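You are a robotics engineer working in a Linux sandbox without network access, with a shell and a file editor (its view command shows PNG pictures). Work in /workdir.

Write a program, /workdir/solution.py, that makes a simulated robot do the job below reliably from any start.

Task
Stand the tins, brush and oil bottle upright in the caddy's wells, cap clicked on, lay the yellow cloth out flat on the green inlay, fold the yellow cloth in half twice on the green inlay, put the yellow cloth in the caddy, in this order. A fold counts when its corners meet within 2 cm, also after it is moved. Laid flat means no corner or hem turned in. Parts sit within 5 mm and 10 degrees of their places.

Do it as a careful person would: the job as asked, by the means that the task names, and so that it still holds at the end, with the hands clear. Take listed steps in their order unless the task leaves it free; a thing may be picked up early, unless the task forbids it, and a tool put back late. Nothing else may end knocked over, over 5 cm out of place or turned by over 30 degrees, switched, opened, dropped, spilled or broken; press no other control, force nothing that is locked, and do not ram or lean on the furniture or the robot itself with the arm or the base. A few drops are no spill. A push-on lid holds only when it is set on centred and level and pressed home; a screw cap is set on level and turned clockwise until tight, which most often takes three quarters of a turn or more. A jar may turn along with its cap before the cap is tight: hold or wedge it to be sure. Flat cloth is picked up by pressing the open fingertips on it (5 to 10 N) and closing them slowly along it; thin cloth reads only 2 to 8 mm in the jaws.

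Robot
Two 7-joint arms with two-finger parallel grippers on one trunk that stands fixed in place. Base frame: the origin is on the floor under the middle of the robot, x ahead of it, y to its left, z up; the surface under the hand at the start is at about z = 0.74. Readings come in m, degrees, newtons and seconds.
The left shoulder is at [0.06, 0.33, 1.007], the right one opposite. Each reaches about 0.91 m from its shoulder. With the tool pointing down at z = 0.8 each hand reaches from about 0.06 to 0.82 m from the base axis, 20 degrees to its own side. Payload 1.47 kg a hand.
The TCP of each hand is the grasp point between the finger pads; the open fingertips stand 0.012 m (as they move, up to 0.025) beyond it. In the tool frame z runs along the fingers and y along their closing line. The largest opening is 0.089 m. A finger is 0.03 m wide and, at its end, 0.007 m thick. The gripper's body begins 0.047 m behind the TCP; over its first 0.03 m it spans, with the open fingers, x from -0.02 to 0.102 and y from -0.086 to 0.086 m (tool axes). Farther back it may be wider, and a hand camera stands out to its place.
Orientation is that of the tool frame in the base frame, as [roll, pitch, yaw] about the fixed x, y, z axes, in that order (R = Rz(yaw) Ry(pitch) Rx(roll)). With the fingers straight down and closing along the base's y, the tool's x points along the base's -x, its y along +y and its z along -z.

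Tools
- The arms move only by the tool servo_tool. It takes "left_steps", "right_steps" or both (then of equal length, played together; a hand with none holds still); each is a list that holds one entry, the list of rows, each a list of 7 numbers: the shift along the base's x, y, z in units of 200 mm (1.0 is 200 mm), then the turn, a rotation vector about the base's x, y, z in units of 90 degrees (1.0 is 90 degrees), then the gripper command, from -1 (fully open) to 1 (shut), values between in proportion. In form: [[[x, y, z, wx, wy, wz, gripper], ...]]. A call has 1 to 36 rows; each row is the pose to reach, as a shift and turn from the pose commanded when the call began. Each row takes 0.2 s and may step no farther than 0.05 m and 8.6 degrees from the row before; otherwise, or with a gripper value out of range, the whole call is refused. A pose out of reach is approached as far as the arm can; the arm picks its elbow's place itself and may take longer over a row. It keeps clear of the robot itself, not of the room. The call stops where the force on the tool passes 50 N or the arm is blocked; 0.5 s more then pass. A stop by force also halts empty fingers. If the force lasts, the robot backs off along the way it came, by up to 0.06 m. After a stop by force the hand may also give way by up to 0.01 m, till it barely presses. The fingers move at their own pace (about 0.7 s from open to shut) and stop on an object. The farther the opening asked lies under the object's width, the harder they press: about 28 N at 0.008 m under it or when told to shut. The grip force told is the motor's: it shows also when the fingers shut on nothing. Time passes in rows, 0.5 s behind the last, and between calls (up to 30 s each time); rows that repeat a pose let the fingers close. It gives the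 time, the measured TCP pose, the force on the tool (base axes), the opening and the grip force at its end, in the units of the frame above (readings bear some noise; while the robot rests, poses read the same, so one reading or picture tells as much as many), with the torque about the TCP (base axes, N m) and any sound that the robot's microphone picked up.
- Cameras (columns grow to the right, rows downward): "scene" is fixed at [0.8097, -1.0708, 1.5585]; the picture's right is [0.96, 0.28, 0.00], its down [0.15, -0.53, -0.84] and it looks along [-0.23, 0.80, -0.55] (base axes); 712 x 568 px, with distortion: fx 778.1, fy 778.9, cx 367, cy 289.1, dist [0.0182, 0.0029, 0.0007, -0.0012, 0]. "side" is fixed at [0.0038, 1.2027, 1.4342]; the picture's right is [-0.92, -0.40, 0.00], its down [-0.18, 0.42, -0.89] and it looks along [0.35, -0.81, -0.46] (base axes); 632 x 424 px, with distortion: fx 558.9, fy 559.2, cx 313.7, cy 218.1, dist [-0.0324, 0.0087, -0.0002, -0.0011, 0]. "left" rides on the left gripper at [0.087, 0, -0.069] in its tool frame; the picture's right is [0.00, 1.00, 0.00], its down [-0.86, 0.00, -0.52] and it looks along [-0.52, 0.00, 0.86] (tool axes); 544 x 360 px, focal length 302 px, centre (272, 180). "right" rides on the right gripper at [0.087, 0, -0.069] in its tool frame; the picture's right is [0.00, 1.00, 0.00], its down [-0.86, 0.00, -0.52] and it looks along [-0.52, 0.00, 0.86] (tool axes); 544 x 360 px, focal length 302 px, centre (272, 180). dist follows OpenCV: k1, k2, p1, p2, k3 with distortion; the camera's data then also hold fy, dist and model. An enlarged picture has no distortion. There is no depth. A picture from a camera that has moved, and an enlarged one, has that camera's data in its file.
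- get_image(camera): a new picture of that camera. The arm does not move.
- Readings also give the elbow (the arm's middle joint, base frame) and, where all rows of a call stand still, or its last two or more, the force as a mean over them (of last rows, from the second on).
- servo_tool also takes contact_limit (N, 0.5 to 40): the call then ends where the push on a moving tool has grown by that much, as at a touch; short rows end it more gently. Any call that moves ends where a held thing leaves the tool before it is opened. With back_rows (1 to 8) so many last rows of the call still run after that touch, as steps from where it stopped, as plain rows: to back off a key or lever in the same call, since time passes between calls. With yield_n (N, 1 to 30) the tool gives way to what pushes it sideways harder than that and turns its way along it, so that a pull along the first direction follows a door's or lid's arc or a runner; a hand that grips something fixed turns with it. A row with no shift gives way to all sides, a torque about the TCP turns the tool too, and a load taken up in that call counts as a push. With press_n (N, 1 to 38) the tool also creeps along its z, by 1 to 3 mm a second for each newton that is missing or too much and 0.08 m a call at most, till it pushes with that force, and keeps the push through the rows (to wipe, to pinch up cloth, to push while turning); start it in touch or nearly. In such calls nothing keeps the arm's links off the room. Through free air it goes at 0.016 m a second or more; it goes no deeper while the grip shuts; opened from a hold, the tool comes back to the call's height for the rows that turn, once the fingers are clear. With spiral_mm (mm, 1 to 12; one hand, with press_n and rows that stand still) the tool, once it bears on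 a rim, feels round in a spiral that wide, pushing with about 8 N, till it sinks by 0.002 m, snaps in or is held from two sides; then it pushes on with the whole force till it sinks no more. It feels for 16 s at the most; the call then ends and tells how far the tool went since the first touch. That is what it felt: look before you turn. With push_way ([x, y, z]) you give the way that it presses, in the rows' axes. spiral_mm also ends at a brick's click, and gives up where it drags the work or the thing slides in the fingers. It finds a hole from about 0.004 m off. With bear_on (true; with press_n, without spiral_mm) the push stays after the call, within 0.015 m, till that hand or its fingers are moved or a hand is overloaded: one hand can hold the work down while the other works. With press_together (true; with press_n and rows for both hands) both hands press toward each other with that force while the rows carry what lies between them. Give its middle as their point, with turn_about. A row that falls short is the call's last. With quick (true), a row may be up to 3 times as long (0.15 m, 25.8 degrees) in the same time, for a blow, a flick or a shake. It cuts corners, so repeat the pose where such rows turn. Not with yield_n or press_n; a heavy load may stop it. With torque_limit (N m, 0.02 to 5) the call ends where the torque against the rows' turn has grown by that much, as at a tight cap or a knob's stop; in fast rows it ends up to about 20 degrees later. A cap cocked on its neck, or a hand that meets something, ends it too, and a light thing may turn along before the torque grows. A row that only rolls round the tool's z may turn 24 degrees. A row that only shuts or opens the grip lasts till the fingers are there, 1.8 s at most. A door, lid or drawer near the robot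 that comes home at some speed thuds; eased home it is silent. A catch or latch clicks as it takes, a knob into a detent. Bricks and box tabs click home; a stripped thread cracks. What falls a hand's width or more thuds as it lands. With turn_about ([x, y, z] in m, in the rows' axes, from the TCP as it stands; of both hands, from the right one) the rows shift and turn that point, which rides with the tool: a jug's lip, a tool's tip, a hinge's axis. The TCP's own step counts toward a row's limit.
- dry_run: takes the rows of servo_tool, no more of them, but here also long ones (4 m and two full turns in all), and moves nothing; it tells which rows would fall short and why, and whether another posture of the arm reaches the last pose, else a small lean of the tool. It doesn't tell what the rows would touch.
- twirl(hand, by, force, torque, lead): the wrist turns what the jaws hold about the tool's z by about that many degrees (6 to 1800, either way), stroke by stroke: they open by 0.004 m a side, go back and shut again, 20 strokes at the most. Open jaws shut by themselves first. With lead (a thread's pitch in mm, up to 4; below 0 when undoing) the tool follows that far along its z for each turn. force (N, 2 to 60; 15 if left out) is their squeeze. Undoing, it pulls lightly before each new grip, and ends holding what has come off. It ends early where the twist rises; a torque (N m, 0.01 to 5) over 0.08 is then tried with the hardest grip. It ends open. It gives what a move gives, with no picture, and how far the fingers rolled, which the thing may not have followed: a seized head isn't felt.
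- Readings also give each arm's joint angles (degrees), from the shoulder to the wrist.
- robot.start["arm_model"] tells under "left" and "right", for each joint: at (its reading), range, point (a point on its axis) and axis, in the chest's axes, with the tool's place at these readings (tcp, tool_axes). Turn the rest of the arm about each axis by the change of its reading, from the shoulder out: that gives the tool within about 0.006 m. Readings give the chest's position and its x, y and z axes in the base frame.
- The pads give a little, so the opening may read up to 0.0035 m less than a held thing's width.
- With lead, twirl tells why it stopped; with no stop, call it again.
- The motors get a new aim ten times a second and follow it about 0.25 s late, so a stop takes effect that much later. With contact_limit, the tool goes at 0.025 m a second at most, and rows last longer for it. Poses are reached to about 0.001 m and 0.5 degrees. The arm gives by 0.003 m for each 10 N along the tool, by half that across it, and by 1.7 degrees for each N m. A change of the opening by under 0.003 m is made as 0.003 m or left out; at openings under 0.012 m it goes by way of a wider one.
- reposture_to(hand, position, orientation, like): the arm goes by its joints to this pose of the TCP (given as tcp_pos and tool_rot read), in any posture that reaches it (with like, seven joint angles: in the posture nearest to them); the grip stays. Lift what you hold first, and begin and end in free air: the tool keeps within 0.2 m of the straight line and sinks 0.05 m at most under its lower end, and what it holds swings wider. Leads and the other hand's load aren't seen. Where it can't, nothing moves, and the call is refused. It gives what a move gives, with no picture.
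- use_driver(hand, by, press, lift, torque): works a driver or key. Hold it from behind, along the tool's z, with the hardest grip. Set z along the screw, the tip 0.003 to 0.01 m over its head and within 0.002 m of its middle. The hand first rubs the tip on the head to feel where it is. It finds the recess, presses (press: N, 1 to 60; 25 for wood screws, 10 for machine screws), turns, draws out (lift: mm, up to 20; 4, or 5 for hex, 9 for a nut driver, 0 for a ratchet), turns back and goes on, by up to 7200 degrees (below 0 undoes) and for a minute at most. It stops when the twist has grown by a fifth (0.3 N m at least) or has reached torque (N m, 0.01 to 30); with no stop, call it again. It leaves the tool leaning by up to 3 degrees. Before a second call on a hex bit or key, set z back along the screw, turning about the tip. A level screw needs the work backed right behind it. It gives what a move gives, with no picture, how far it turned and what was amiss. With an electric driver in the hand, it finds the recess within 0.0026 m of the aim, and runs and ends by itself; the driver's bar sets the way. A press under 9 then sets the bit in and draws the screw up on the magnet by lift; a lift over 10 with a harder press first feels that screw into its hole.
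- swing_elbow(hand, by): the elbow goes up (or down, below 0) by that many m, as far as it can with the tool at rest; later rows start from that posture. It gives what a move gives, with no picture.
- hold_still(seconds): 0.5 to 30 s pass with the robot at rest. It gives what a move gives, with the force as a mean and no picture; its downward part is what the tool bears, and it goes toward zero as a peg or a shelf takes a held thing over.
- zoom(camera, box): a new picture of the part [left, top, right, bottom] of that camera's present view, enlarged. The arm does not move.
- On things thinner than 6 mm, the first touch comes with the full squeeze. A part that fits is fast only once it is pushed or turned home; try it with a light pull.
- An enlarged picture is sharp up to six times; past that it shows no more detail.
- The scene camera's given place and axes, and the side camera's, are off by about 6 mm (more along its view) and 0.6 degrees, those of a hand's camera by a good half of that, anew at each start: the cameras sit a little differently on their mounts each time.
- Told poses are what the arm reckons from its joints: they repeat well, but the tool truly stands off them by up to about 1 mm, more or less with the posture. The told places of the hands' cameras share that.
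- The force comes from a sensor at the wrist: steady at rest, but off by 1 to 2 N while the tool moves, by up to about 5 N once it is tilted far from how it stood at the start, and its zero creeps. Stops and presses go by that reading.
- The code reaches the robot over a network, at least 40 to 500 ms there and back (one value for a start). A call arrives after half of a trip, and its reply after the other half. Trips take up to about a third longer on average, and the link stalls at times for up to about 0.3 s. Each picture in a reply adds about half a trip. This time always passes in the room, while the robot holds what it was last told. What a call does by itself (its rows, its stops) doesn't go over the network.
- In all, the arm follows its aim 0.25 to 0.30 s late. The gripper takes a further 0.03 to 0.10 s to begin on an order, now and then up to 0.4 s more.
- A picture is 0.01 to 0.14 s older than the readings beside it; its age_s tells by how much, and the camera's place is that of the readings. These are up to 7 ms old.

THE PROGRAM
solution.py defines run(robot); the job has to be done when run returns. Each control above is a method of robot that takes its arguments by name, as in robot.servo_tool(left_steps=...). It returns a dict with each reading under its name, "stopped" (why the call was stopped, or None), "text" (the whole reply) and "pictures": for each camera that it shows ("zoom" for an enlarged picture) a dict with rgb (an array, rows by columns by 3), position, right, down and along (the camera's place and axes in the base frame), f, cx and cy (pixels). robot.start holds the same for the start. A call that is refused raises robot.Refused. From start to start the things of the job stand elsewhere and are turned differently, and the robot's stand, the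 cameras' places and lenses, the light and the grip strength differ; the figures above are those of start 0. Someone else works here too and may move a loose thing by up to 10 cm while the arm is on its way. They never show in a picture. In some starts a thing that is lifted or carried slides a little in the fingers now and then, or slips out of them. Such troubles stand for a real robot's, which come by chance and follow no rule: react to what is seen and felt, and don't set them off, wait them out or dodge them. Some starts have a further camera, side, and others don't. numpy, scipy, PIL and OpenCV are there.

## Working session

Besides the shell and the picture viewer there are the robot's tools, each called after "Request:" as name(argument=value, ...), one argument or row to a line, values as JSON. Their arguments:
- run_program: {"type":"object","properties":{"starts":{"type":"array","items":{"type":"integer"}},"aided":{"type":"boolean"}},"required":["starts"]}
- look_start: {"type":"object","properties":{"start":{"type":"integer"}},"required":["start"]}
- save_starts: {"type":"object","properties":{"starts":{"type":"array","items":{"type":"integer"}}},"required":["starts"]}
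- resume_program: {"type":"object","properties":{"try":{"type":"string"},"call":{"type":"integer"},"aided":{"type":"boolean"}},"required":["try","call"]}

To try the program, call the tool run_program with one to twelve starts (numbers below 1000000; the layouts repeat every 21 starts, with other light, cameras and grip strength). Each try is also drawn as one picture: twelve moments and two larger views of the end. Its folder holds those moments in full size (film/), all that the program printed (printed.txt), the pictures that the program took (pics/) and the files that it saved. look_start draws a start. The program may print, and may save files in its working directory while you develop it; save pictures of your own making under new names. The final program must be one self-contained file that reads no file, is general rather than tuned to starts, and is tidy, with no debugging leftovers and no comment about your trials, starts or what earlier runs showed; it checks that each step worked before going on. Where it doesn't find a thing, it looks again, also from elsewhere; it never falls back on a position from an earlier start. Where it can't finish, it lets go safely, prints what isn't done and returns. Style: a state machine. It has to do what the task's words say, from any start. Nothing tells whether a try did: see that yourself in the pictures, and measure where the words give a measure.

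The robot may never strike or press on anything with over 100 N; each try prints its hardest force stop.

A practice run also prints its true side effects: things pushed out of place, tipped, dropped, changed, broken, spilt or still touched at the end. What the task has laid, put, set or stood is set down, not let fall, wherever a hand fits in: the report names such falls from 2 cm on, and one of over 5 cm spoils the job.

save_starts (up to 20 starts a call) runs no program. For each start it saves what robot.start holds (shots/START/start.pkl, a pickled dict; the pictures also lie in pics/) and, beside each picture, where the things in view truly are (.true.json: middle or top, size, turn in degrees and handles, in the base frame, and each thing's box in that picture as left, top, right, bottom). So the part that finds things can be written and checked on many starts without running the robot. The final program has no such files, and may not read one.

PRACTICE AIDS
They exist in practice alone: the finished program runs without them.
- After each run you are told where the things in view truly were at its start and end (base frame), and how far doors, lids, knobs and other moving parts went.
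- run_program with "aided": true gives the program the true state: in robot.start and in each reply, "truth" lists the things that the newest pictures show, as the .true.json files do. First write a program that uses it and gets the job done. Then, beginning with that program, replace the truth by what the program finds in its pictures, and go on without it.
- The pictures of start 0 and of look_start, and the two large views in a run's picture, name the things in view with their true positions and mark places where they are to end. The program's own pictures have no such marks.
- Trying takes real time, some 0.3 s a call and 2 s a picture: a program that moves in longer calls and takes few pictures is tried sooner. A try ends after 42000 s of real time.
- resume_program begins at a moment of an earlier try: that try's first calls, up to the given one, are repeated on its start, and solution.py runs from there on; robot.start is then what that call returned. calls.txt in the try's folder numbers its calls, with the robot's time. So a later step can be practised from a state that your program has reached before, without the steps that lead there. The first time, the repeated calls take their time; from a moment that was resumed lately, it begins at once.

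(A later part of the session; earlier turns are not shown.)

```bash
cd /workdir; cat src/75_pincher.py src/70_cloth.py
```

```text
# ----------------------------------------------------------------------------
# Looking at the cloth, pinching it and letting it go
# ----------------------------------------------------------------------------

# Where the cloth is pinched, the azimuth along which the jaws had best close, and from how wide.
Pinch = collections.namedtuple("Pinch", "point way opening")
DOWN = [0, 0, -1]


def pinching(pinch, level, face, lean):
    """The pose whose fingertips rest on both sides of the pinch's point."""
    q = pose((0, 0, 0), face, lean, pinch.opening)
    heel = -PAD * np.clip(lean / 8, -1, 1)
    q[:3] = at(pinch.point, level) - axes(q) @ [heel, 0, tip_length(pinch.opening)]
    q[:2] -= 0.008 * np.clip(lean / 15, -1, 1) * heading(face)
    return q


def swept_spheres(q):
    """The hand, with the points that its fingertips pass as they shut."""
    centres, radii = hand_spheres(q)
    swept = tip_of(q) + np.array(list(itertools.product((-PAD, PAD), np.linspace(-q[6] / 2, q[6] / 2, 9), [0]))) @ axes(q).T
    return np.vstack([centres, swept]), np.pad(radii, (0, len(swept)))


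def resting(hand, q, level, by=(0.0, 0.0), opening=0.0):
    """The pose with its tips shifted, and its lowest point at a level."""
    q = moved(by_tip(hand, at(tip_of(q)[:2] + by, level + 0.003), q[3], q[4:6]), opening=opening)
    return moved(q, UP * (level - lowest(q)))


class Hold:
    """The poses in which both hands have the cloth, to be carried about as one."""

    def __init__(self, poses, table):
        self.poses, self.table = poses, table
        left, right = (tip_of(poses[h])[:2] for h in HANDS)
        self.middle, self.span, self.line = (left + right) / 2, norm(left - right), 90 + wrap(azimuth(left - right) - 90)

    def at(self, xy, height, line=90.0, back=0.0):
        """The poses with their middle over xy, the left hand at the azimuth `line` from the right one,
        and the fingers leaned back toward the cloth that they draw."""
        turn = line - self.line
        spin, half = turning(np.radians(turn) * UP)[:2, :2], heading(line) * self.span / 2
        return {h: by_tip(h, at(xy + SIDE[h] * half, self.table + height), q[3] + turn, spin @ q[4:6] + back * heading(line + 90))
                for h, q in self.poses.items()}

    def straighten(self, xy, height):
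        """Takes as much lean out of the hands as they can do without, side by side over xy."""
        leaning = self.poses
        for share in np.linspace(0, 1, 5):
            self.poses = {h: pose(q, q[3], share * q[4:6], q[6]) for h, q in leaning.items()}
            if arms_gap(*self.at(xy, height).values()) > 0.03:
                break

    def lifting(self, xy, height):
        """The stations that lift the cloth and turn it on the way to xy, till the hands stand abreast."""
        first = min(height, 0.15)
        return [self.at(self.middle + share * (xy - self.middle), first + share * (height - first),
                        self.line + share * (90 - self.line)) for share in np.linspace(0, 1, 6)]


class Pincher:
    def __init__(self, scout):
        self.scout, self.arms, self.eyes, self.room = scout, scout.arms, scout.eyes, scout.room
        self.inlay = None

    def overview(self, xy):
        view = self.scout.view_of("left", at(xy, self.room.table), 0.48, (0, -8, -16, -24), (0,))
        if view is None:
            raise Trouble("the left hand cannot look at the inlay")
        return view

    def find_inlay(self):
        for x, y in ((-0.09, 0.3), (-0.15, 0.2), (0.0, 0.35)):
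            self.inlay = Inlay.find(self.overview(self.room.caddy.top[:2] + (x, y)), self.room.table)
            if self.inlay:
                caddy = self.room.caddy
                self.inlay.right = max(self.inlay.right, *(caddy.point(*caddy.HALF * (s, 1))[1] + 0.005 for s in (-1, 1)))
                log('   inlay', self.inlay.near, self.inlay.right, self.inlay.left, len(self.inlay.others), self.room.caddy.top, self.room.caddy.yaw, self.eyes.correction['left'].tolist())  #DBG
                return
        raise Trouble("the inlay was not found")

    def look(self):
        """The cloth as it lies now, from as many places as it takes to see all of it."""
        inlay, level = self.inlay, self.room.table + 0.002
        plan = Plan((inlay.near - 0.1, inlay.right - 0.3), (inlay.near + 0.62, inlay.right + 0.6), 0.001)
        spots = np.array([(0.17, 0.18), (0.05, 0.18), (0.3, 0.18), (0.2, -0.02), (0.2, 0.38)]) + (inlay.near, inlay.right)
        self.scout.travel({"left": viewing(at(spots[0], level), 0.48), "right": Scout.PARKED["right"]})
        views = []
        for spot in spots:
            views.append(self.overview(spot))
            sheet = Sheet.find(views, plan, level)
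            if sheet and sheet.whole:
                break
        if sheet is None:
            raise Trouble("the cloth was not found")
        if len(views) == 1:
            low, high = sheet.border.min(0) - 0.015, sheet.border.max(0) + 0.015
            views.insert(0, self.eyes.zoom("left", views[0], np.array([at(low, level), at(high, level)])))
            sheet = Sheet.find(views, plan, level) or sheet
        logsheet(self, sheet, views)  #DBG
        return sheet

    def trails(self):
        """Whether the scene camera shows cloth at the table's edge."""
        inlay, view = self.inlay, self.eyes.look("scene")
        strip = Plan((inlay.near - 0.05, inlay.right - 0.02), (inlay.near + 0.005, inlay.left + 0.02), 0.004)
        return cloth_coloured(strip.lay(view, self.room.table)[0] * (view.grey.mean() / view.grey)).sum() > 12

    def wrists_clear(self, poses):
        return all(norm(q[4:6]) < 50 and self.room.clearance(*wrist_spheres(h, q)) > 0.01 for h, q in poses.items())

    def stances(self, hand, pinch, turn=0.0, offs=(0,)):
        """Poses for a pinch with their costs, cheapest first; the hand has to be free to turn on by `turn`."""
        found, out, caddy = [], outward(hand, pinch.point), self.room.caddy
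        level = caddy.tray()[2] if caddy.over_tray(at(pinch.point, 0)) else self.room.table
        for off, side in itertools.product(offs, (90, -90)):
            face = out + wrap(pinch.way + off + side - out)
            for lean in range(-24, 49, 6):
                q = pinching(pinch, level, face, lean)
                if abs(face - out) < 160 and abs(face + turn - out) < 155 and in_reach(hand, q) and self.wrists_clear({hand: q}):
                    centres, radii = swept_spheres(moved(q, 0.004 * UP))
                    if min(self.room.clearance(centres, radii), self.inlay.clearance(centres, radii)) > 0.0035:
                        found.append((abs(off) / 25 + abs(lean) / 30 + (lean / 40) ** 2 + abs(face + turn / 2 - out) / 300, q))
        return sorted(found, key=lambda f: f[0])[:30]

    def holds_for(self, pinches, xy, height, offs=(0,)):
        """The handiest holds at two pinches, {hand: pinch}, that can be lifted to over xy: [(cost, hold)]."""
        turn = wrap(90 - azimuth(pinches["left"].point - pinches["right"].point))
        options = [[(cost, q, arm_spheres(h, q)) for cost, q in self.stances(h, pinches[h], turn, offs)] for h in HANDS]
        found = []
        for (a, left, first), (b, right, second) in sorted(itertools.product(*options), key=lambda o: o[0][0] + o[1][0])[:150]:
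            hold = Hold({"left": left, "right": right}, self.room.table)
            gap = gap_between(first, second)
            if gap > 0.015 and all(abs(left[3] - h.poses["left"][3]) + abs(right[3] - h.poses["right"][3]) > 40 for _, h in found):
                gap = min([gap] + [arms_gap(*poses.values()) for poses in hold.lifting(xy, height)])
                found += [(a + b + 20 * max(0, 0.04 - gap), hold)] * (gap > 0.01)
            if len(found) == 3:
                break
        return found

    def least_gap(self, way):
        rows = self.arms.rows(by_hand(way), 0.025, 12)
        return min(map(arms_gap, rows["left"], rows["right"])) if len(rows) == 2 else 1.0

    def approach(self, poses, onward=()):
        """Brings the hands to just over poses, each from its own side, if the arms can go there and onward."""
        over = {h: moved(q, 0.03 * UP) for h, q in poses.items()}
        aside = {h: drawn_in(h, moved(q, (-0.04, 0.1 * SIDE[h], 0.1))) for h, q in over.items()}
        ways = [self.scout.way_to(over, via=via) for via in (None, aside)]
        for gap, way in sorted(((self.least_gap(way), way) for way in ways), key=lambda w: -min(round(w[0], 2), 0.04)):
            log('   way gap', round(gap, 3), len(way))  #DBG
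            if gap > 0.01 and self.arms.can_follow(by_hand(way + [poses, *onward])):
                self.arms.go(by_hand(way))
                return True
        return False

    def load(self, hand):
        """The force on a hand, and the torque about its fingertips."""
        q, force = self.arms.pose(hand), self.arms.force(hand)
        return np.array([force, self.arms.read(hand, "ft_torque") - np.cross(tip_of(q) - q[:3], force)])

    def press(self, poses, force):
        """Comes down from just over poses and presses on the cloth, rocking each hand until both of its
        fingertips bear alike. Returns the reading that stands for the force."""
        arms = self.arms
        arms.go({h: [moved(q, 0.013 * UP)] for h, q in poses.items()}, step=0.012)
        idle = {h: self.load(h) for h in poses}
        reading = float(np.clip(force + np.mean([load[0, 2] for load in idle.values()]), 2, 30))
        rock = {h: np.zeros(7) for h in poses}
        arms.move({h: [moved(q, 0.005 * UP)] for h, q in poses.items()})
        for _ in range(7):
            arms.move({h: [arms.pose(h) + rock[h]] * 4 for h in poses}, press_n=reading, push_way=DOWN)
            even = True
            for h, q in poses.items():
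                push, torque = self.load(h) - idle[h]
                line, lever = unit(axes(q)[:2, 1]), q[6] / 2 + 0.0035
                uneven = across(torque) @ line / (force * lever)
                rock[h][4:6] = line * np.clip(uneven, -1, 1) * 0.9
                even &= push[2] > 0.6 * force and (abs(uneven) < 0.15 or q[6] == 0)
                log('   press', h, round(push[2], 1), round(uneven, 2), arms.pose(h)[4:6].round(2))  #DBG
            if even:
                break
        return reading

    def holds(self, hand):
        return 0.0007 < self.arms.width(hand) < 0.02 and self.arms.opening[hand] < 0.001

    def tighten(self, hands):
        """Shuts the jaws once more where the cloth has given way and left them slack."""
        arms = self.arms
        for _ in range(3):
            slack = [h for h in hands if arms.read(h, "finger_force") < 16]
            if slack:
                log('   SLACK', [(arms.width(h), float(arms.read(h, "finger_force"))) for h in slack])  #DBG
                arms.move({h: [moved(arms.pose(h), opening=opening) for opening in (0.007, 0.0, 0.0)] for h in slack})

    def nip(self, poses, force):
        """Presses the open fingertips on the cloth and shuts them slowly. Returns the reading that stands for the force."""
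        arms = self.arms
        reading = self.press(poses, force)
        arms.move({h: [moved(arms.pose(h), opening=share * q[6]) for share in (*np.linspace(1, 0, 9), 0, 0)]
                   for h, q in poses.items()}, press_n=reading, push_way=DOWN)
        self.tighten(poses)
        log('   NIP', force, [arms.width(h) for h in poses])  #DBG
        return reading

    def scoop(self, hand, q, inward, force):
        """Sweeps the cloth's edge toward the inner finger, which stays still, and squeezes it only once the
        fingertips are off the table, so that the layers do not slide on each other. Tells whether it is held."""
        arms = self.arms
        reading = self.press({hand: q}, force)
        arms.move({hand: [moved(arms.pose(hand), at(inward, 0) * (q[6] - opening) / 2, opening=opening)
                          for opening in (*np.linspace(q[6], 0.014, 7), 0.014, 0.014)]}, press_n=reading, push_way=DOWN)
        raised = moved(arms.pose(hand), 0.008 * UP)
        arms.move({hand: [raised] + [moved(raised, opening=0.0)] * 2})
        self.tighten([hand])
        log('   PINCH', 0.0, [arms.width(hand)])  #DBG
        return self.holds(hand)

    def unpinch(self, poses, reading):
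        """Opens the pressing fingertips again, which draws the cloth out flat, and lifts them off it."""
        arms = self.arms
        arms.move({h: [moved(arms.pose(h), opening=share * q[6]) for share in (0.25, 0.5, 0.75, 1, 1, 1)]
                   for h, q in poses.items()}, press_n=reading, push_way=DOWN)
        arms.move({h: [moved(arms.pose(h), 0.008 * UP)] for h in poses})

    def lift(self, hands, height):
        """Lifts the pinched cloth a little and tells whether all hands hold it."""
        arms = self.arms
        arms.move({h: [arms.pose(h)] * 3 for h in hands}, press_n=3, push_way=DOWN)
        arms.go({h: [moved(arms.pose(h), share * height * UP) for share in (0.4, 1)] for h in hands})
        log('   PINCH', 0.0, [arms.width(h) for h in hands], [arms.pose(h)[3:].round(3).tolist() for h in hands])  #DBG
        return all(self.holds(h) for h in hands)

    def pinch(self, poses, force, lift=0.025):
        self.nip(poses, force)
        return self.lift(poses, lift)

    def carry(self, stations, **options):
        self.arms.go(by_hand(stations), **options)
        if not all(self.holds(h) for h in stations[0]):
            raise Trouble("the cloth has slipped out")

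    def lowered(self, poses, height):
        return {h: resting(h, q, self.room.table + height) for h, q in poses.items()}

    def let_go(self, hands, level, stroke=(0.0, 0.0)):
        """Opens the jaws, strokes the pinched bit down with their tips at a level, and lifts them."""
        arms, ways = self.arms, {}
        for h in hands:
            q = arms.pose(h)
            height = max(level, lowest(q)) if arms.force(h)[2] > 8 else level
            way = [resting(h, q, height, share * np.array(stroke), 0.02) for share in (0.33, 0.67, 1)]
            ways[h] = way + [moved(way[-1], 0.05 * UP)]
        arms.move({h: [moved(arms.pose(h), opening=0.014)] for h in hands})
        arms.move(ways)

    def set_down(self, hands=HANDS):
        """Lowers what the hands hold onto the inlay, where they are, and lets go."""
        self.arms.move(by_hand([self.lowered({h: self.arms.pose(h) for h in hands}, 0.012)]), step=0.02, contact_limit=8)
        self.let_go(hands, min(lowest(self.arms.pose(h)) for h in hands))

    def bring_back(self):
        """Draws cloth that one hand or both still hold over the inlay and sets it down there."""
        arms, inlay = self.arms, self.inlay
        hands = [h for h in HANDS if self.holds(h)]
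        if hands:
            if len(hands) == 1:
                self.scout.park(*(h for h in HANDS if h not in hands))
            middle = np.mean([tip_of(arms.pose(h)) for h in hands], axis=0)
            spot = np.array([inlay.near + 0.28, inlay.middle(SHORT), self.room.table + 0.09])
            lift = UP * max(0, spot[2] - middle[2])
            arms.move({h: [by_tip(h, tip_of(arms.pose(h)) + by, arms.pose(h)[3], arms.pose(h)[4:6]) for by in (lift, spot - middle)]
                       for h in hands}, step=0.03)
            self.set_down(hands)


# ----------------------------------------------------------------------------
# Seeing the inlay and the cloth
# ----------------------------------------------------------------------------

LONG, SHORT = 0.412, 0.297
FARTHEST = 0.858
Corner = collections.namedtuple("Corner", "tip sides sharp")


def farthest(hand, y):
    """The greatest x at which a hand can work on the table, along the line y."""
    return SHOULDER[hand][0] + np.sqrt(FARTHEST ** 2 - (y - SHOULDER[hand][1]) ** 2)


def cloth_coloured(rgb):
    r, g, b, _ = shares(rgb)
    return (r - b > 0.22) & (r > g) & (r - g < 0.25)


class Inlay:
    """The green inlay: its corner nearest to the robot's right, and the lane on it that is free of other things."""

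    def __init__(self, near, right, left, others):
        self.near, self.right, self.left, self.others = near, right, left, others

    @classmethod
    def find(cls, view, table):
        plan = Plan((0.15, -0.5), (1.1, 0.7), 0.002)
        points = plan.points(table)
        seen = view.sees(points)
        green, yellow = (view.sample(view.colours[name], points) > 0.5 for name in ("green", "yellow"))
        found = pieces(opened(closed(green, 3), 4), 15000)
        if not found:
            return None
        edges = []
        for mask, valid in ((found[0], seen & ~yellow), (found[0].T, (seen & ~yellow).T)):
            first, lines = mask.argmax(0), np.arange(mask.shape[1])
            bordered = (first > 5) & valid[first - 5, lines]
            if bordered.sum() < 40:
                return None
            edges.append(np.percentile(first[bordered], 15) - 1.5)
        near, right = plan.place(edges)
        ahead, aside = points[..., 0] - near, points[..., 1] - right
        lane = (ahead > 0.01) & (ahead < 0.5) & (aside > SHORT) & (aside < 0.6)
        others = opened(lane & seen & ~found[0] & ~closed(yellow, 3), 6)
        return cls(near, right, points[others][:, 1].min(initial=right + 0.6), points[::6, ::6][others[::6, ::6]] + 0.012 * UP)

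    def middle(self, span):
        """The y along which a cloth of this width is laid: well onto the inlay, as far as the right arm reaches."""
        handy = np.sqrt((FARTHEST - 0.015) ** 2 - (self.near + LONG - SHOULDER["right"][0]) ** 2) + SHOULDER["right"][1]
        return min(np.clip(handy, self.right + 0.02, self.right + 0.05) + span / 2, (self.right + self.left) / 2)

    def overhang(self, points):
        """How far points lie beyond the lane's near, right and left border."""
        return np.array([self.near - points[:, 0].min(), self.right - points[:, 1].min(), points[:, 1].max() - self.left])

    def clearance(self, centres, radii):
        return gap_between((centres, radii), (self.others, np.full(len(self.others), 0.026))) if len(self.others) else 1.0


class Sheet:
    """The cloth as it is seen from above: its outline on the table, and the corners of that outline."""

    def __init__(self, plan, picture, mask, whole):
        self.plan, self.picture, self.mask, self.whole = plan, picture, mask, whole
        self.area = mask.sum() * plan.cell ** 2
        self.middle = plan.place(np.argwhere(mask).mean(0))
        border = ndimage.gaussian_filter1d(plan.place(outline(mask)), 1.5, axis=0, mode="wrap")
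        run = np.concatenate([[0], np.cumsum(np.linalg.norm(np.roll(border, -1, 0) - border, axis=1))])
        marks = np.arange(0, run[-1], 0.001)
        self.border = np.stack([np.interp(marks, run[:-1], c, period=run[-1]) for c in border.T], 1)

    @classmethod
    def find(cls, views, plan, level):
        """The largest yellow patch; each picture fills in what those before it do not show."""
        picture, seen = np.zeros((*plan.shape, 3), np.uint8), np.zeros(plan.shape, bool)
        for view in views:
            laid, valid = plan.lay(view, level)
            picture[valid & ~seen] = np.clip(laid * (view.grey.mean() / view.grey), 0, 255)[valid & ~seen]
            seen |= valid
        found = pieces(opened(cloth_coloured(picture) & seen, 1), 0.006 / plan.cell ** 2)
        if not found:
            return None
        mask = ndimage.binary_fill_holes(found[0])
        return cls(plan, picture, mask, not (mask & ~ndimage.binary_erosion(seen, iterations=5)).any())

    def corners(self):
        """The outline's outward bends; `sharp` (0 to 1) tells how much each is like one of the cloth's own."""
        border, found = self.border, []
        back, on = np.roll(border, 18, 0) - border, np.roll(border, -18, 0) - border
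        cosine = (back * on).sum(1) / np.linalg.norm(back, axis=1) / np.linalg.norm(on, axis=1)
        outer = self.plan.value(self.mask, border + (back + on) / 3) > 0.5
        peaks = (cosine == ndimage.maximum_filter1d(cosine, 25, mode="wrap")) & (cosine > -0.88) & outer
        for k in np.flatnonzero(peaks):
            runs = [border[(k + s * np.arange(5, 27)) % len(border)] for s in (-1, 1)]
            sides = np.array([unit(run[11:].mean(0) - run[:11].mean(0)) for run in runs])
            normals = np.array([across(side) for side in sides])
            feet = np.array([run.mean(0) for run in runs])
            tip = np.linalg.lstsq(normals, (normals * feet).sum(1), rcond=None)[0]
            angle = np.degrees(np.arccos(np.clip(sides[0] @ sides[1], -1, 1)))
            blunt = np.linalg.norm(border - tip, axis=1).min()
            sharp = ramp(angle, 120, 100) * ramp(angle, 20, 70) * ramp(blunt, 0.009, 0.004)
            found.append(self.squared(Corner(tip if blunt < 0.004 else border[k], sides, float(sharp))))
        return found

    def squared(self, corner):
        """A corner of the nearly open cloth that is only rounded off, taken as if it were whole."""
        k = np.argmin(np.linalg.norm(self.quad - corner.tip, axis=1))
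        if corner.sharp < 0.8 and self.nearly_open and norm(self.quad[k] - corner.tip) < 0.019:
            return Corner(self.quad[k], np.array([unit(self.quad[(k + s) % 4] - self.quad[k]) for s in (-1, 1)]), 0.8)
        return corner

    def box(self):
        """The corners of the smallest rectangle round the outline: near right, near left, far left, far right."""
        points = cv2.boxPoints(cv2.minAreaRect((1000 * self.border).astype(np.float32))) / 1000
        return np.array(sorted(points, key=lambda p: (225 + 45 - azimuth(p - points.mean(0))) % 360), float)

    def quad(self):
        """Like the box, but with each side laid along the outline."""
        sides = []
        for a, b in zip(self.box, np.roll(self.box, -1, 0)):
            share = (self.border - a) @ (b - a) / norm(b - a) ** 2
            depth = np.abs((self.border - a) @ across(unit(b - a)))
            points = self.border[(np.abs(share - 0.5) < 0.43) & (depth < 0.045)]
            if len(points) < 500 * norm(b - a):
                return self.box
            fit = cv2.fitLine((1000 * points).astype(np.float32), cv2.DIST_HUBER, 1.5, 0.01, 0.001).ravel()
            sides.append((*across(fit[:2]), across(fit[:2]) @ fit[2:] / 1000))
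        return np.array([np.linalg.solve(pair[:, :2], pair[:, 2]) for pair in np.stack([np.roll(sides, 1, 0), sides], 1)])

    def point(self, ahead, aside):
        """A point by its shares of the way from the near side to the far one, and from the right to the left."""
        return np.array([(1 - ahead) * (1 - aside), (1 - ahead) * aside, ahead * aside, ahead * (1 - aside)]) @ self.quad

    def length(self, aside=0.5):
        return norm(self.point(1, aside) - self.point(0, aside))

    def width(self, ahead=0.5):
        return norm(self.point(ahead, 1) - self.point(ahead, 0))

    def off_outline(self, xy):
        return float(np.linalg.norm(self.border - xy, axis=1).min())

    @property
    def nearly_open(self):
        return self.area > max(0.76 * LONG * SHORT, 0.93 * self.length() * self.width())

    def shortfalls(self):
        """How much is missing of the whole cloth's length and width, and at its corners beyond a mere curl."""
        return ([LONG - self.length(aside) for aside in (0.2, 0.8)] + [SHORT - self.width(ahead) for ahead in (0.3, 0.7)]
                + [self.off_outline(corner) - 0.005 for corner in self.quad])

    @property
    def flat(self):
        return self.area > 0.97 * LONG * SHORT and max(self.shortfalls()) < 0.0105

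    @property
    def foldable(self):
        """Whether it is flat but for far corners that stand up, which the first fold draws out again."""
        shortfalls = self.shortfalls()
        return self.area > 0.97 * LONG * SHORT and max(shortfalls[:6]) < 0.0105 and max(shortfalls[6:]) < 0.02

    @property
    def hemmed(self):
        """Whether it lies open but for a narrow hem that is turned in along a long side."""
        return self.area > 0.9 * LONG * SHORT and min(self.shortfalls()[2:4]) > 0.008

    @property
    def skew(self):
        """How far the far side stands to the left of the near one."""
        return (self.point(1, 0.5) - self.point(0, 0.5)) @ unit(self.point(0.5, 1) - self.point(0.5, 0))

    @property
    def doubled(self):
        """Whether it lies folded in even layers, which a pinch at its border would take together."""
        size = sorted((self.length(), self.width()))
        halves = np.array([(LONG / 2, SHORT), (SHORT / 2, LONG), (SHORT / 2, LONG / 2)])
        return self.area > 0.88 * np.prod(size) and np.abs(halves - size).max(1).min() < 0.025

    @property
    def spine(self):
        """The middle of the twice folded cloth's long side that lies ahead or to the right, and the way from it inward."""
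        ends = [(0.5, 0), (0.5, 1)] if self.length() > self.width() else [(1, 0.5), (0, 0.5)]
        return self.point(*ends[0]), unit(self.point(*ends[1]) - self.point(*ends[0]))

    def misfit(self, folds, hidden=0.0):
        """How far apart the corners are after one or two folds, by how much the cloth's size is off what is due.
        So much of its length and width may be hidden."""
        lengths, widths = ([side(share) for share in (0.1, 0.9)] for side in (self.length, self.width))
        if folds == 2 and lengths < widths:
            lengths, widths = widths, lengths
        length, width = LONG / 2 + 0.003, SHORT if folds == 1 else SHORT / 2 + 0.003
        along, aside = (max(0, max(sizes) - due, due - hidden - min(sizes)) for sizes, due in ((lengths, length), (widths, width)))
        return np.hypot(2 * along, folds * aside) + (self.area < 0.93 * (length - hidden) * (width - hidden))
```

```bash
cd /workdir; for s in 59 60 61 63 64 65 62 66 67 68; do echo "#### $s"; awk '/===== fold_cloth_again/{p=1;n=0} p{print; n++} n>16{exit}' runs/107_start$s/log.txt | cut -c1-260; done; cat dev/sheets.py; cat dev/debug.py
```

```text
#### 59
===== fold_cloth_again None 351
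#352 servo_tool t=656.2 real1  n1 R[0.3606, -0.38, 1.0796][0, 0, 0] F[0.5, 0.0, -0.8] w0.0889 g0.0
   posture right [-15.4 -33.8   4.1 128.8   2.5  85.  -12. ] [-0.0539 -0.295   1.2799] 0.015
#353 servo_tool t=657.8 real1  n4 L[0.2971, -0.0639, 1.0076][0, 31, 0] F[0.3, 0.2, 0.2] w0.0889 g0.0
   posture left [ 90.8 -11.3 -18.2 127.3 -39.1  60.   91.9] [0.0772 0.3379 1.3039] -0.004
#354 get_image t=None real0 {'camera': 'left'}
   kept 8 side
#355 servo_tool t=660.8 real2  n9 L[0.2977, 0.2078, 1.0074][0, 31, 0] F[0.0, -0.1, -0.2] w0.0889 g0.0
   posture left [ 76.9 -74.5 -20.4 163.2 -49.2  80.6  73.5] [0.017  0.5959 1.1329] -0.108
#356 get_image t=None real0 {'camera': 'left'}
   kept 9 side
   SIDES {1: np.float64(306.0), -1: np.float64(302.9)}
   way gap 0.025 6
#357 dry_run t=None real0 every row is in reach
#358 servo_tool t=666.1 real3  n18 L[0.3554, 0.0717, 0.7938][0, 0, 0] F[0.1, 0.6, 0.0] w0.0427 g0.0 n18 R[0.5056, 0.0715, 0.7957][0, -18, 0] F[0.8, -0.1, -0.8] w0.043 g0.1
   FOLD line 179.7 [0.4264 0.0714] 0.1439
#359 servo_tool t=667.2 real1  n2 L[0.3542, 0.0715, 0.7756][0, 0, 0] F[0.1, 0.2, 0.2] w0.0427 g0.1 n2 R[0.5051, 0.0701, 0.7798][0, -18, 0] F[0.7, 0.0, -0.8] w0.043 g0.1
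#### 60
===== fold_cloth_again None 351
#352 servo_tool t=638.3 real1  n1 R[0.3601, -0.3803, 1.0802][0, 0, 0] F[0.3, -0.2, 0.3] w0.0888 g0.0
   posture right [ -2.8 -34.2  -4.6 129.   -2.8  84.9  -6.4] [-0.0611 -0.3279  1.279 ] -0.018
#353 servo_tool t=640.5 real2  n4 L[0.3921, -0.1153, 1.0075][0, 31, 0] F[-0.6, -0.1, 0.0] w0.0888 g0.0
   posture left [ 60.5   4.6   1.9 111.7 -35.1  53.3  81.2] [0.0959 0.263  1.295 ] -0.001
#354 get_image t=None real0 {'camera': 'left'}
   kept 8 side
#355 servo_tool t=642.7 real1  n6 L[0.3936, 0.1549, 1.007][0, 31, 0] F[-0.8, 0.0, 0.2] w0.0888 g0.1
   posture left [ 51.9 -39.4 -14.7 152.2 -39.3  47.3  60.9] [-0.0201  0.454   1.266 ] -0.041
#356 get_image t=None real0 {'camera': 'left'}
   kept 9 side
   SIDES {1: np.float64(303.3), -1: np.float64(303.7)}
   way gap 0.016 6
#357 dry_run t=None real0 every row is in reach
#358 servo_tool t=647.5 real3  n18 L[0.6006, 0.0194, 0.7964][0, -18, 0] F[0.1, -0.2, -0.5] w0.0433 g0.0 n18 R[0.4524, 0.0192, 0.7945][0, 12, 0] F[0.1, -0.2, 0.3] w0.0433 g0.1
   FOLD line 0.1 [0.5254 0.0195] 0.1363
#359 servo_tool t=649.2 real3  n2 L[0.6009, 0.019, 0.7786][0, -18, 0] F[0.4, -0.2, -0.2] w0.0433 g0.0 n2 R[0.4527, 0.02, 0.7783][0, 12, 0] F[0.1, -0.2, 0.0] w0.0433 g0.1
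#### 61
===== fold_cloth_again None 633
#634 servo_tool t=1241.9 real1  n1 R[0.3609, -0.3805, 1.0798][0, 0, 0] F[0.2, 0.6, 0.6] w0.0884 g0.0
   posture right [-19.7 -34.3   7.1 129.    4.3  84.9 -14. ] [-0.0531 -0.2831  1.278 ] 0.027
#635 servo_tool t=1243.7 real1  n4 L[0.3913, 0.0341, 1.0079][0, 31, 0] F[0.5, 1.9, -0.2] w0.0884 g0.0
   posture left [ 69.5 -20.5 -16.7 137.3 -41.3  49.7  76.4] [0.055  0.3869 1.2989] -0.017
#636 get_image t=None real1 {'camera': 'left'}
   kept 18 side
#637 servo_tool t=1246.0 real2  n6 L[0.395, 0.3012, 1.0086][0, 31, 0] F[0.5, 1.6, 0.0] w0.0884 g0.1
   posture left [ 51.  -65.8 -35.2 158.8 -53.6  60.2  45.6] [-0.0742  0.5431  1.1661] -0.192
#638 get_image t=None real1 {'camera': 'left'}
   kept 19 side
   SIDES {1: np.float64(296.8), -1: np.float64(300.4)}
   way gap 0.019 7
#639 dry_run t=None real1 every row is in reach
#640 servo_tool t=1251.4 real4  n20 L[0.5936, 0.1673, 0.795][0, -6, 0] F[0.4, -0.2, -0.3] w0.0439 g0.2 n20 R[0.4433, 0.1679, 0.798][0, 30, 0] F[0.2, 0.2, 0.3] w0.0436 g0.0
   FOLD line -0.1 [0.5231 0.1678] 0.136
#641 servo_tool t=1252.5 real1  n2 L[0.5938, 0.168, 0.7769][0, -6, 0] F[0.2, -0.2, 0.0] w0.0439 g0.0 n2 R[0.4434, 0.1674, 0.7811][0, 30, 0] F[0.0, 0.4, 0.3] w0.0436 g0.0
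#### 63
===== fold_cloth_again None 360
#361 servo_tool t=734.0 real1  n1 R[0.3601, -0.3798, 1.0798][0, 0, 0] F[-0.5, 0.0, 0.0] w0.0888 g0.1
   posture right [ 20.  -37.2 -20.4 128.7 -12.2  86.5   4.2] [-0.0629 -0.3941  1.27  ] -0.084
#362 servo_tool t=735.5 real1  n4 L[0.3934, -0.0644, 1.0067][0, 31, 0] F[0.1, -0.1, 0.4] w0.0888 g0.0
   posture left [ 89.9  -3.7 -30.2 120.9 -37.4  51.9  80.8] [0.086 0.304 1.302] -0.005
#363 get_image t=None real1 {'camera': 'left'}
   kept 8 side
#364 servo_tool t=738.6 real2  n9 L[0.3937, 0.2068, 1.007][0, 31, 0] F[0.0, 0.0, -0.1] w0.0888 g0.0
   posture left [ 71.3 -56.6 -34.7 154.4 -57.9  63.1  66. ] [0.0169 0.5491 1.2039] -0.143
#365 get_image t=None real1 {'camera': 'left'}
   kept 9 side
   SIDES {1: np.float64(303.1), -1: np.float64(302.0)}
   way gap 0.021 6
#366 dry_run t=None real1 every row is in reach
#367 servo_tool t=744.0 real4  n18 L[0.6027, 0.0716, 0.796][0, -18, 0] F[0.1, 0.5, -0.1] w0.0432 g0.0 n18 R[0.4496, 0.0722, 0.7962][0, 18, 0] F[-0.5, 0.0, 0.2] w0.0432 g0.1
   FOLD line -0.2 [0.5259 0.0711] 0.1381
#368 servo_tool t=745.1 real1  n2 L[0.6021, 0.0708, 0.7791][0, -18, 0] F[0.2, 0.1, 0.2] w0.0432 g0.1 n2 R[0.4504, 0.0707, 0.7785][0, 18, 0] F[-0.7, 0.4, 0.0] w0.0432 g0.0
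#### 64
===== fold_cloth_again None 388
#389 servo_tool t=769.2 real1  n1 R[0.36, -0.3808, 1.0796][0, 0, 0] F[0.1, 0.2, 1.1] w0.0888 g0.0
   posture right [-12.5 -34.    2.2 129.1   1.   84.8 -10.6] [-0.057  -0.3019  1.279 ] 0.008
#390 servo_tool t=771.0 real2  n4 L[0.3917, 0.0319, 1.0064][0, 31, 0] F[-0.4, 0.0, 0.2] w0.0888 g0.0
   posture left [ 16.1 -23.2  31.9 139.  -16.4  40.8  58.8] [-0.019   0.3238  1.2939] 0.043
#391 get_image t=None real1 {'camera': 'left'}
   kept 8 side
#392 servo_tool t=774.1 real2  n9 L[0.3911, 0.3052, 1.0062][0, 31, 0] F[-0.3, -0.1, 0.0] w0.0888 g0.2
   posture left [ 14.8 -55.4  -9.  163.9 -17.2  40.9  17.4] [-0.143   0.3919  1.2162] -0.043
#393 get_image t=None real1 {'camera': 'left'}
   kept 9 side
   SIDES {1: np.float64(307.0), -1: np.float64(304.8)}
   way gap 0.025 8
#394 dry_run t=None real1 every row is in reach
#395 servo_tool t=779.8 real3  n19 L[0.3963, 0.2817, 0.9369][0, 34, 0] F[-0.4, 0.2, 0.2] w0.062 g0.1 n19 R[0.4886, -0.0955, 0.962][115, 7, 0] F[-0.3, -0.4, 0.9] w0.0604 g0.0
#396 servo_tool t=784.6 real3  n19 L[0.4383, 0.1691, 0.7958][0, 36, 0] F[-0.3, -0.1, 0.1] w0.0429 g0.1 n19 R[0.6019, 0.1694, 0.7936][180, 12, 0] F[-0.1, -0.6, 0.6] w0.0439 g0.0
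   FOLD line 180.3 [0.5297 0.169 ] 0.1552
#### 65
===== fold_cloth_again None 487
#488 servo_tool t=886.8 real1  n1 R[0.3602, -0.3801, 1.0803][0, 0, 0] F[0.5, -1.0, 0.1] w0.0884 g0.1
   posture right [-13.3 -34.    2.6 129.    1.6  84.9 -11.6] [-0.0571 -0.3001  1.2789] 0.01
#489 servo_tool t=888.6 real1  n4 L[0.4439, -0.0803, 1.0071][0, 31, 0] F[-0.4, 0.4, 0.1] w0.0887 g0.1
   posture left [103.    6.2 -50.1 113.5 -27.9  47.   70.5] [0.0851 0.2571 1.295 ] 0.012
#490 get_image t=None real1 {'camera': 'left'}
   kept 12 side
#491 servo_tool t=891.6 real2  n9 L[0.443, 0.1923, 1.0077][0, 31, 0] F[0.1, 0.0, 0.0] w0.0884 g0.1
   posture left [ 80.5 -48.8 -44.9 146.3 -63.1  60.6  68.1] [0.064  0.5299 1.2278] -0.151
#492 get_image t=None real1 {'camera': 'left'}
   kept 13 side
   SIDES {1: np.float64(306.5), -1: np.float64(302.6)}
   way gap 0.028 7
#493 dry_run t=None real1 every row is in reach
#494 servo_tool t=897.8 real4  n20 L[0.4909, 0.056, 0.7966][0, 36, 0] F[-0.4, 0.2, -0.1] w0.0435 g0.0 n20 R[0.6503, 0.0564, 0.7934][0, 0, 0] F[0.9, -1.0, -0.1] w0.0435 g0.0
   FOLD line 180.0 [0.5778 0.0559] 0.1469
#495 servo_tool t=898.9 real1  n2 L[0.4913, 0.0557, 0.7792][0, 36, 0] F[-0.5, 0.0, -0.6] w0.0435 g0.1 n2 R[0.6521, 0.0566, 0.7765][0, 0, 0] F[1.1, -1.1, 0.3] w0.0435 g0.1
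#### 62
===== fold_cloth_again None 483
#484 servo_tool t=993.1 real1  n1 R[0.3602, -0.3804, 1.0806][0, 0, 0] F[-0.1, 0.0, 1.4] w0.0887 g0.0
   posture right [-13.6 -33.8   3.  128.7   1.5  85.2 -11.2] [-0.055  -0.2991  1.28  ] 0.012
#485 servo_tool t=995.6 real1  n4 L[0.2979, -0.0695, 1.0078][0, 31, 0] F[0.0, -0.1, 0.0] w0.0887 g0.0
   posture left [ 69.  -10.    2.2 127.  -34.9  57.3  88.9] [0.0579 0.3291 1.3051] 0.0
#486 get_image t=None real0 {'camera': 'left'}
   kept 10 side
#487 servo_tool t=998.3 real1  n6 L[0.2884, 0.1981, 1.0066][0, 31, 0] F[0.1, 0.1, -0.4] w0.0887 g0.0
   posture left [ 64.5 -70.4 -11.3 164.7 -39.   71.5  67.3] [-0.0421  0.5681  1.1539] -0.064
#488 get_image t=None real0 {'camera': 'left'}
   kept 11 side
   SIDES {1: np.float64(304.6), -1: np.float64(300.6)}
   way gap 0.025 6
#489 dry_run t=None real1 every row is in reach
#490 servo_tool t=1004.7 real3  n18 L[0.3507, 0.0633, 0.7928][2, 0, 0] F[0.1, 0.0, 0.0] w0.0441 g0.0 n18 R[0.5017, 0.0692, 0.7962][2, -18, 0] F[-0.1, -0.1, 1.8] w0.0431 g0.0
   FOLD line 181.9 [0.4223 0.0668] 0.1442
#491 servo_tool t=1006.0 real1  n2 L[0.3506, 0.0645, 0.7756][2, 0, 0] F[0.0, 0.0, 0.0] w0.0441 g0.1 n2 R[0.5014, 0.0696, 0.7787][2, -18, -1] F[0.1, -0.3, 1.8] w0.0431 g0.0
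#### 66
===== fold_cloth_again None 397
#398 servo_tool t=807.8 real1  n1 R[0.3599, -0.3798, 1.0801][0, 0, 0] F[0.9, 0.3, 1.1] w0.0889 g0.0
   posture right [ -5.3 -34.3  -3.  129.2  -1.6  84.8  -7.4] [-0.0609 -0.321   1.2791] -0.011
#399 servo_tool t=809.4 real1  n4 L[0.3948, -0.1141, 1.0072][0, 31, 0] F[0.2, 0.5, -0.1] w0.0889 g0.0
   posture left [ 32.4   5.7  30.8 111.2 -38.   55.   82.4] [0.108  0.2679 1.2941] -0.007
#400 get_image t=None real1 {'camera': 'left'}
   kept 10 side
#401 servo_tool t=812.5 real2  n9 L[0.3957, 0.159, 1.0075][0, 31, 0] F[-0.1, 0.5, 0.3] w0.0889 g0.1
   posture left [ 28.2 -39.1   5.2 154.3 -20.4  39.6  45.9] [-0.0689  0.394   1.2671] 0.018
#402 get_image t=None real1 {'camera': 'left'}
   kept 11 side
   SIDES {1: np.float64(304.4), -1: np.float64(305.0)}
   way gap 0.016 6
#403 dry_run t=None real1 every row is in reach
#404 servo_tool t=818.0 real3  n18 L[0.6031, 0.0196, 0.7964][-1, -18, 0] F[0.0, 0.5, 0.0] w0.0437 g0.0 n18 R[0.4549, 0.0218, 0.795][-1, 12, 0] F[0.4, 0.4, 1.0] w0.0433 g0.0
   FOLD line -1.0 [0.528  0.0207] 0.1365
#405 servo_tool t=819.2 real1  n2 L[0.6032, 0.0191, 0.7791][-1, -18, 0] F[0.1, 0.3, 0.2] w0.0437 g0.0 n2 R[0.4546, 0.022, 0.7779][-1, 12, 0] F[0.7, 0.8, 0.7] w0.0433 g0.1
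#### 67
===== fold_cloth_again None 425
#426 servo_tool t=871.1 real1  n1 R[0.3603, -0.3797, 1.0805][0, 0, 0] F[0.3, 0.4, -0.2] w0.0884 g0.1
   posture right [ -7.1 -33.7  -1.8 128.7  -0.7  85.1  -8.7] [-0.0582 -0.3168  1.2802] -0.007
#427 servo_tool t=872.7 real1  n4 L[0.3922, -0.0166, 1.0087][0, 31, 0] F[0.1, 1.3, 0.8] w0.0889 g0.0
   posture left [ 99.8 -14.8 -40.5 128.3 -46.   55.   83.7] [0.1001 0.3599 1.2998] -0.025
#428 get_image t=None real1 {'camera': 'left'}
   kept 8 side
#429 servo_tool t=876.2 real2  n6 L[0.3938, 0.2511, 1.0084][0, 31, 0] F[0.6, 0.8, 0.2] w0.0889 g0.0
   posture left [ 71.6 -68.1 -38.7 156.  -62.3  71.   61.9] [0.0101 0.584  1.1549] -0.198
#430 get_image t=None real1 {'camera': 'left'}
   kept 9 side
   SIDES {1: np.float64(304.0), -1: np.float64(301.5)}
   way gap 0.01 7
#431 dry_run t=None real1 every row is in reach
#432 servo_tool t=882.2 real4  n20 L[0.4263, 0.1624, 0.9227][0, 31, 0] F[0.0, 1.0, 0.8] w0.0588 g0.0 n20 R[0.5242, -0.047, 0.9435][121, 4, 0] F[0.1, 1.1, -0.2] w0.0603 g0.0
#433 servo_tool t=886.6 real4  n14 L[0.442, 0.1182, 0.7965][0, 30, 0] F[0.3, 0.9, 0.3] w0.0439 g0.2 n14 R[0.6059, 0.1176, 0.7941][180, 6, 0] F[0.3, 0.4, -0.6] w0.0437 g0.1
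   FOLD line 180.5 [0.5313 0.1181] 0.1543
#### 68
===== fold_cloth_again None 431
#432 servo_tool t=779.6 real1  n1 R[0.3606, -0.3796, 1.0807][0, 0, 0] F[0.0, 1.3, -0.2] w0.0888 g0.1
   posture right [-14.2 -33.7   3.5 128.6   1.8  85.3 -11.4] [-0.055 -0.298  1.28 ] 0.013
#433 servo_tool t=781.2 real1  n4 L[0.449, -0.1146, 1.0077][0, 31, 0] F[0.3, -0.2, 0.6] w0.0888 g0.1
   posture left [ 43.1  10.4  14.7 105.1 -36.6  53.   76.8] [0.1261 0.25   1.2859] -0.007
#434 get_image t=None real1 {'camera': 'left'}
   kept 9 side
#435 servo_tool t=784.0 real2  n9 L[0.4539, 0.1553, 1.0082][0, 31, 0] F[0.5, -0.8, 0.7] w0.0888 g0.1
   posture left [ 33.7 -26.9  -4.8 145.8 -28.7  36.4  48.4] [-0.0089  0.381   1.2921] -0.008
#436 get_image t=None real0 {'camera': 'left'}
   kept 10 side
   SIDES {1: np.float64(305.1), -1: np.float64(307.0)}
   way gap 0.016 6
#437 dry_run t=None real0 every row is in reach
#438 servo_tool t=789.5 real4  n18 L[0.6528, 0.0195, 0.7956][-1, -6, 0] F[0.2, -0.1, 0.4] w0.0437 g0.2 n18 R[0.501, 0.0212, 0.7976][-1, 30, -1] F[0.1, 0.8, -0.3] w0.0432 g0.1
   FOLD line -0.7 [0.5816 0.0195] 0.1373
#439 servo_tool t=790.5 real1  n2 L[0.6525, 0.0184, 0.7773][-1, -6, 0] F[0.2, -0.5, 0.6] w0.0437 g0.1 n2 R[0.5012, 0.0201, 0.7802][0, 30, -1] F[0.3, 1.4, 0.1] w0.0432 g0.1
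"montage of the looks of a run: sheets.py RUN k k k"
exec(open('/workdir/dev/ld.py').read())
def plan_of(run,k,cell=0.002):
    f=glob.glob(f'/workdir/runs/{run}/k{k:02d}_*.pkl')[0]; (views,o),t=pickle.load(open(f,'rb'))
    Vs=[]
    for d in views: v=View.__new__(View); v.__dict__.update(d); Vs.append(v)
    plan=Plan((o[0]-0.06,o[1]-0.1),(o[0]+0.54,o[1]+0.46),cell)
    return Vs,plan,o,t
if __name__=='__main__':
    out=[]
    for a in sys.argv[1:]:
        run,ks=a.split(':')
        for k in ks.split(','):
            Vs,plan,o,t=plan_of(run,int(k)); S=Sheet.find(Vs,plan,0.742); im=np.ascontiguousarray(S.picture[...,::-1])
            for c in (t['own_corners'] if t else []): cv2.circle(im,tuple(plan.index(c)[::-1].astype(int)),3,(0,0,255),1)
            im=np.ascontiguousarray(im[::-1,::-1]); cv2.putText(im,f"{run.split('start')[1]}:{k}",(3,14),0,0.5,(255,255,255),1); out.append(im)
    while len(out)%5: out.append(0*out[0])
    cv2.imwrite('/tmp/a.png',np.vstack([np.hstack(out[i:i+5]) for i in range(0,len(out),5)]))

# ---- development only
import time as _time, pickle as _pickle
_LOG=open('log.txt','w')
def log(*a):
    print(*a,file=_LOG); _LOG.flush()
_call0=Arms.call
_N=[0]; _T0=_time.time(); TRUTH={}
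def _call(self,name,**k):
    t=_time.time()
    try: r=_call0(self,name,**k)
    except Trouble as e:
        log('REFUSED',e); raise
    _N[0]+=1
    s=f'#{_N[0]} {name} t={r.get("time_s")} real{_time.time()-t:.0f}'
    if name=='servo_tool':
        s+=' '+str({a:b for a,b in k.items() if 'steps' not in a} or '')
        for h in HANDS:
            if h+'_steps' in k:
                s+=f' n{len(k[h+"_steps"][0])} {h[0].upper()}{np.round(self.pose(h)[:3],4).tolist()}{np.round(self.pose(h)[3:6]).astype(int).tolist()} F{r[h+"_wrist_force"]} w{r[h+"_width"]} g{r[h+"_finger_force"]}'
        extra=[l for l in r['text'].split('\n') if not l.startswith(('time_s','left_','right_','chest','left joints','right joints'))]
        if extra: s+=' | '+' '.join(extra)[:200]
    elif name=='dry_run': s+=' '+r['text'][:400]
    else: s+=' '+str(k)
    if r.get('truth'):
        for x in r['truth']:
            TRUTH[x['name']+('T' if 'top' in x else '')]=x
    log(s)
    return r
Arms.call=_call
for _x in []: pass
def truth0(robot):
    for x in robot.start.get('truth',[]): TRUTH[x['name']+('T' if 'top' in x else '')]=x
def logcloth(tag=''):
    if 'yellow cloth' not in TRUTH: return None
    t=TRUTH['yellow cloth']; c=np.array(t['own_corners'])
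    log('   CLOTH',tag,t['own_corners'],t['lies_open'],t['top_z'],'sides',np.round(np.linalg.norm(c-np.roll(c,-1,0),axis=1),3))
    return c

NAMES={POLISH:'polish tin',WAX:'wax tin',BOTTLE:'oil bottle',CAP:'black bottle cap',BRUSH:'dusting brush'}
def logtruth(shape,place):
    t=TRUTH.get(NAMES[shape])
    if t: log('      vs truth',np.round((place[0]-t['centre'])*1000,1),'truth',t['centre'],t['yaw'],t['tilt'])
_K=[0]
def keep(tag,*things):
    _pickle.dump((things,TRUTH.get('yellow cloth')),open(f'k{_K[0]:02d}_{tag}.pkl','wb')); log('   kept',_K[0],tag); _K[0]+=1
def bare(v):
    return {k:x for k,x in v.__dict__.items() if k not in ('tones','colours','clear')}
def logsheet(F,S,views,tag='look'):
    keep(tag,[bare(v) for v in views],(F.inlay.near,F.inlay.right-0.33*(tag=='tray')))
    if S is None: return
    o=np.array([F.inlay.near,F.inlay.right]); t=TRUTH.get('yellow cloth'); s=''
    if t:
        c=np.array(t['own_corners']); d=np.linalg.norm(c[:,None]-c[None],axis=2)
        s=f" | open {t['lies_open']} c {((c-[*o,0.741])*1000).round().astype(int).tolist()} pairs {[round(1000*d[i,j]) for i,j in ((0,3),(1,2),(0,1),(2,3),(0,2),(1,3))]}"
    log(f"   SHEET k{_K[0]-1} area {S.area/LONG/SHORT:.3f} L {[round(1000*S.length(a)) for a in (0.1,0.9)]} W {[round(1000*S.width(a)) for a in (0.1,0.9)]} short {[round(v*1000) for v in S.shortfalls()] if S.nearly_open else ''} over {(F.inlay.overhang(S.border)*1000).round().astype(int).tolist()}"+s)
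def logcloth2(F,tag):
    if 'yellow cloth' not in TRUTH: return
    F.arms.call('get_image',camera='scene'); o=np.array([F.inlay.near,F.inlay.right,0.741])
    log('   ',tag,((np.array(TRUTH['yellow cloth']['own_corners'])-o)*1000).round().astype(int).tolist(),'tips',[((tip_of(F.arms.pose(h))-o)*1000).round().astype(int).tolist() for h in HANDS])
```

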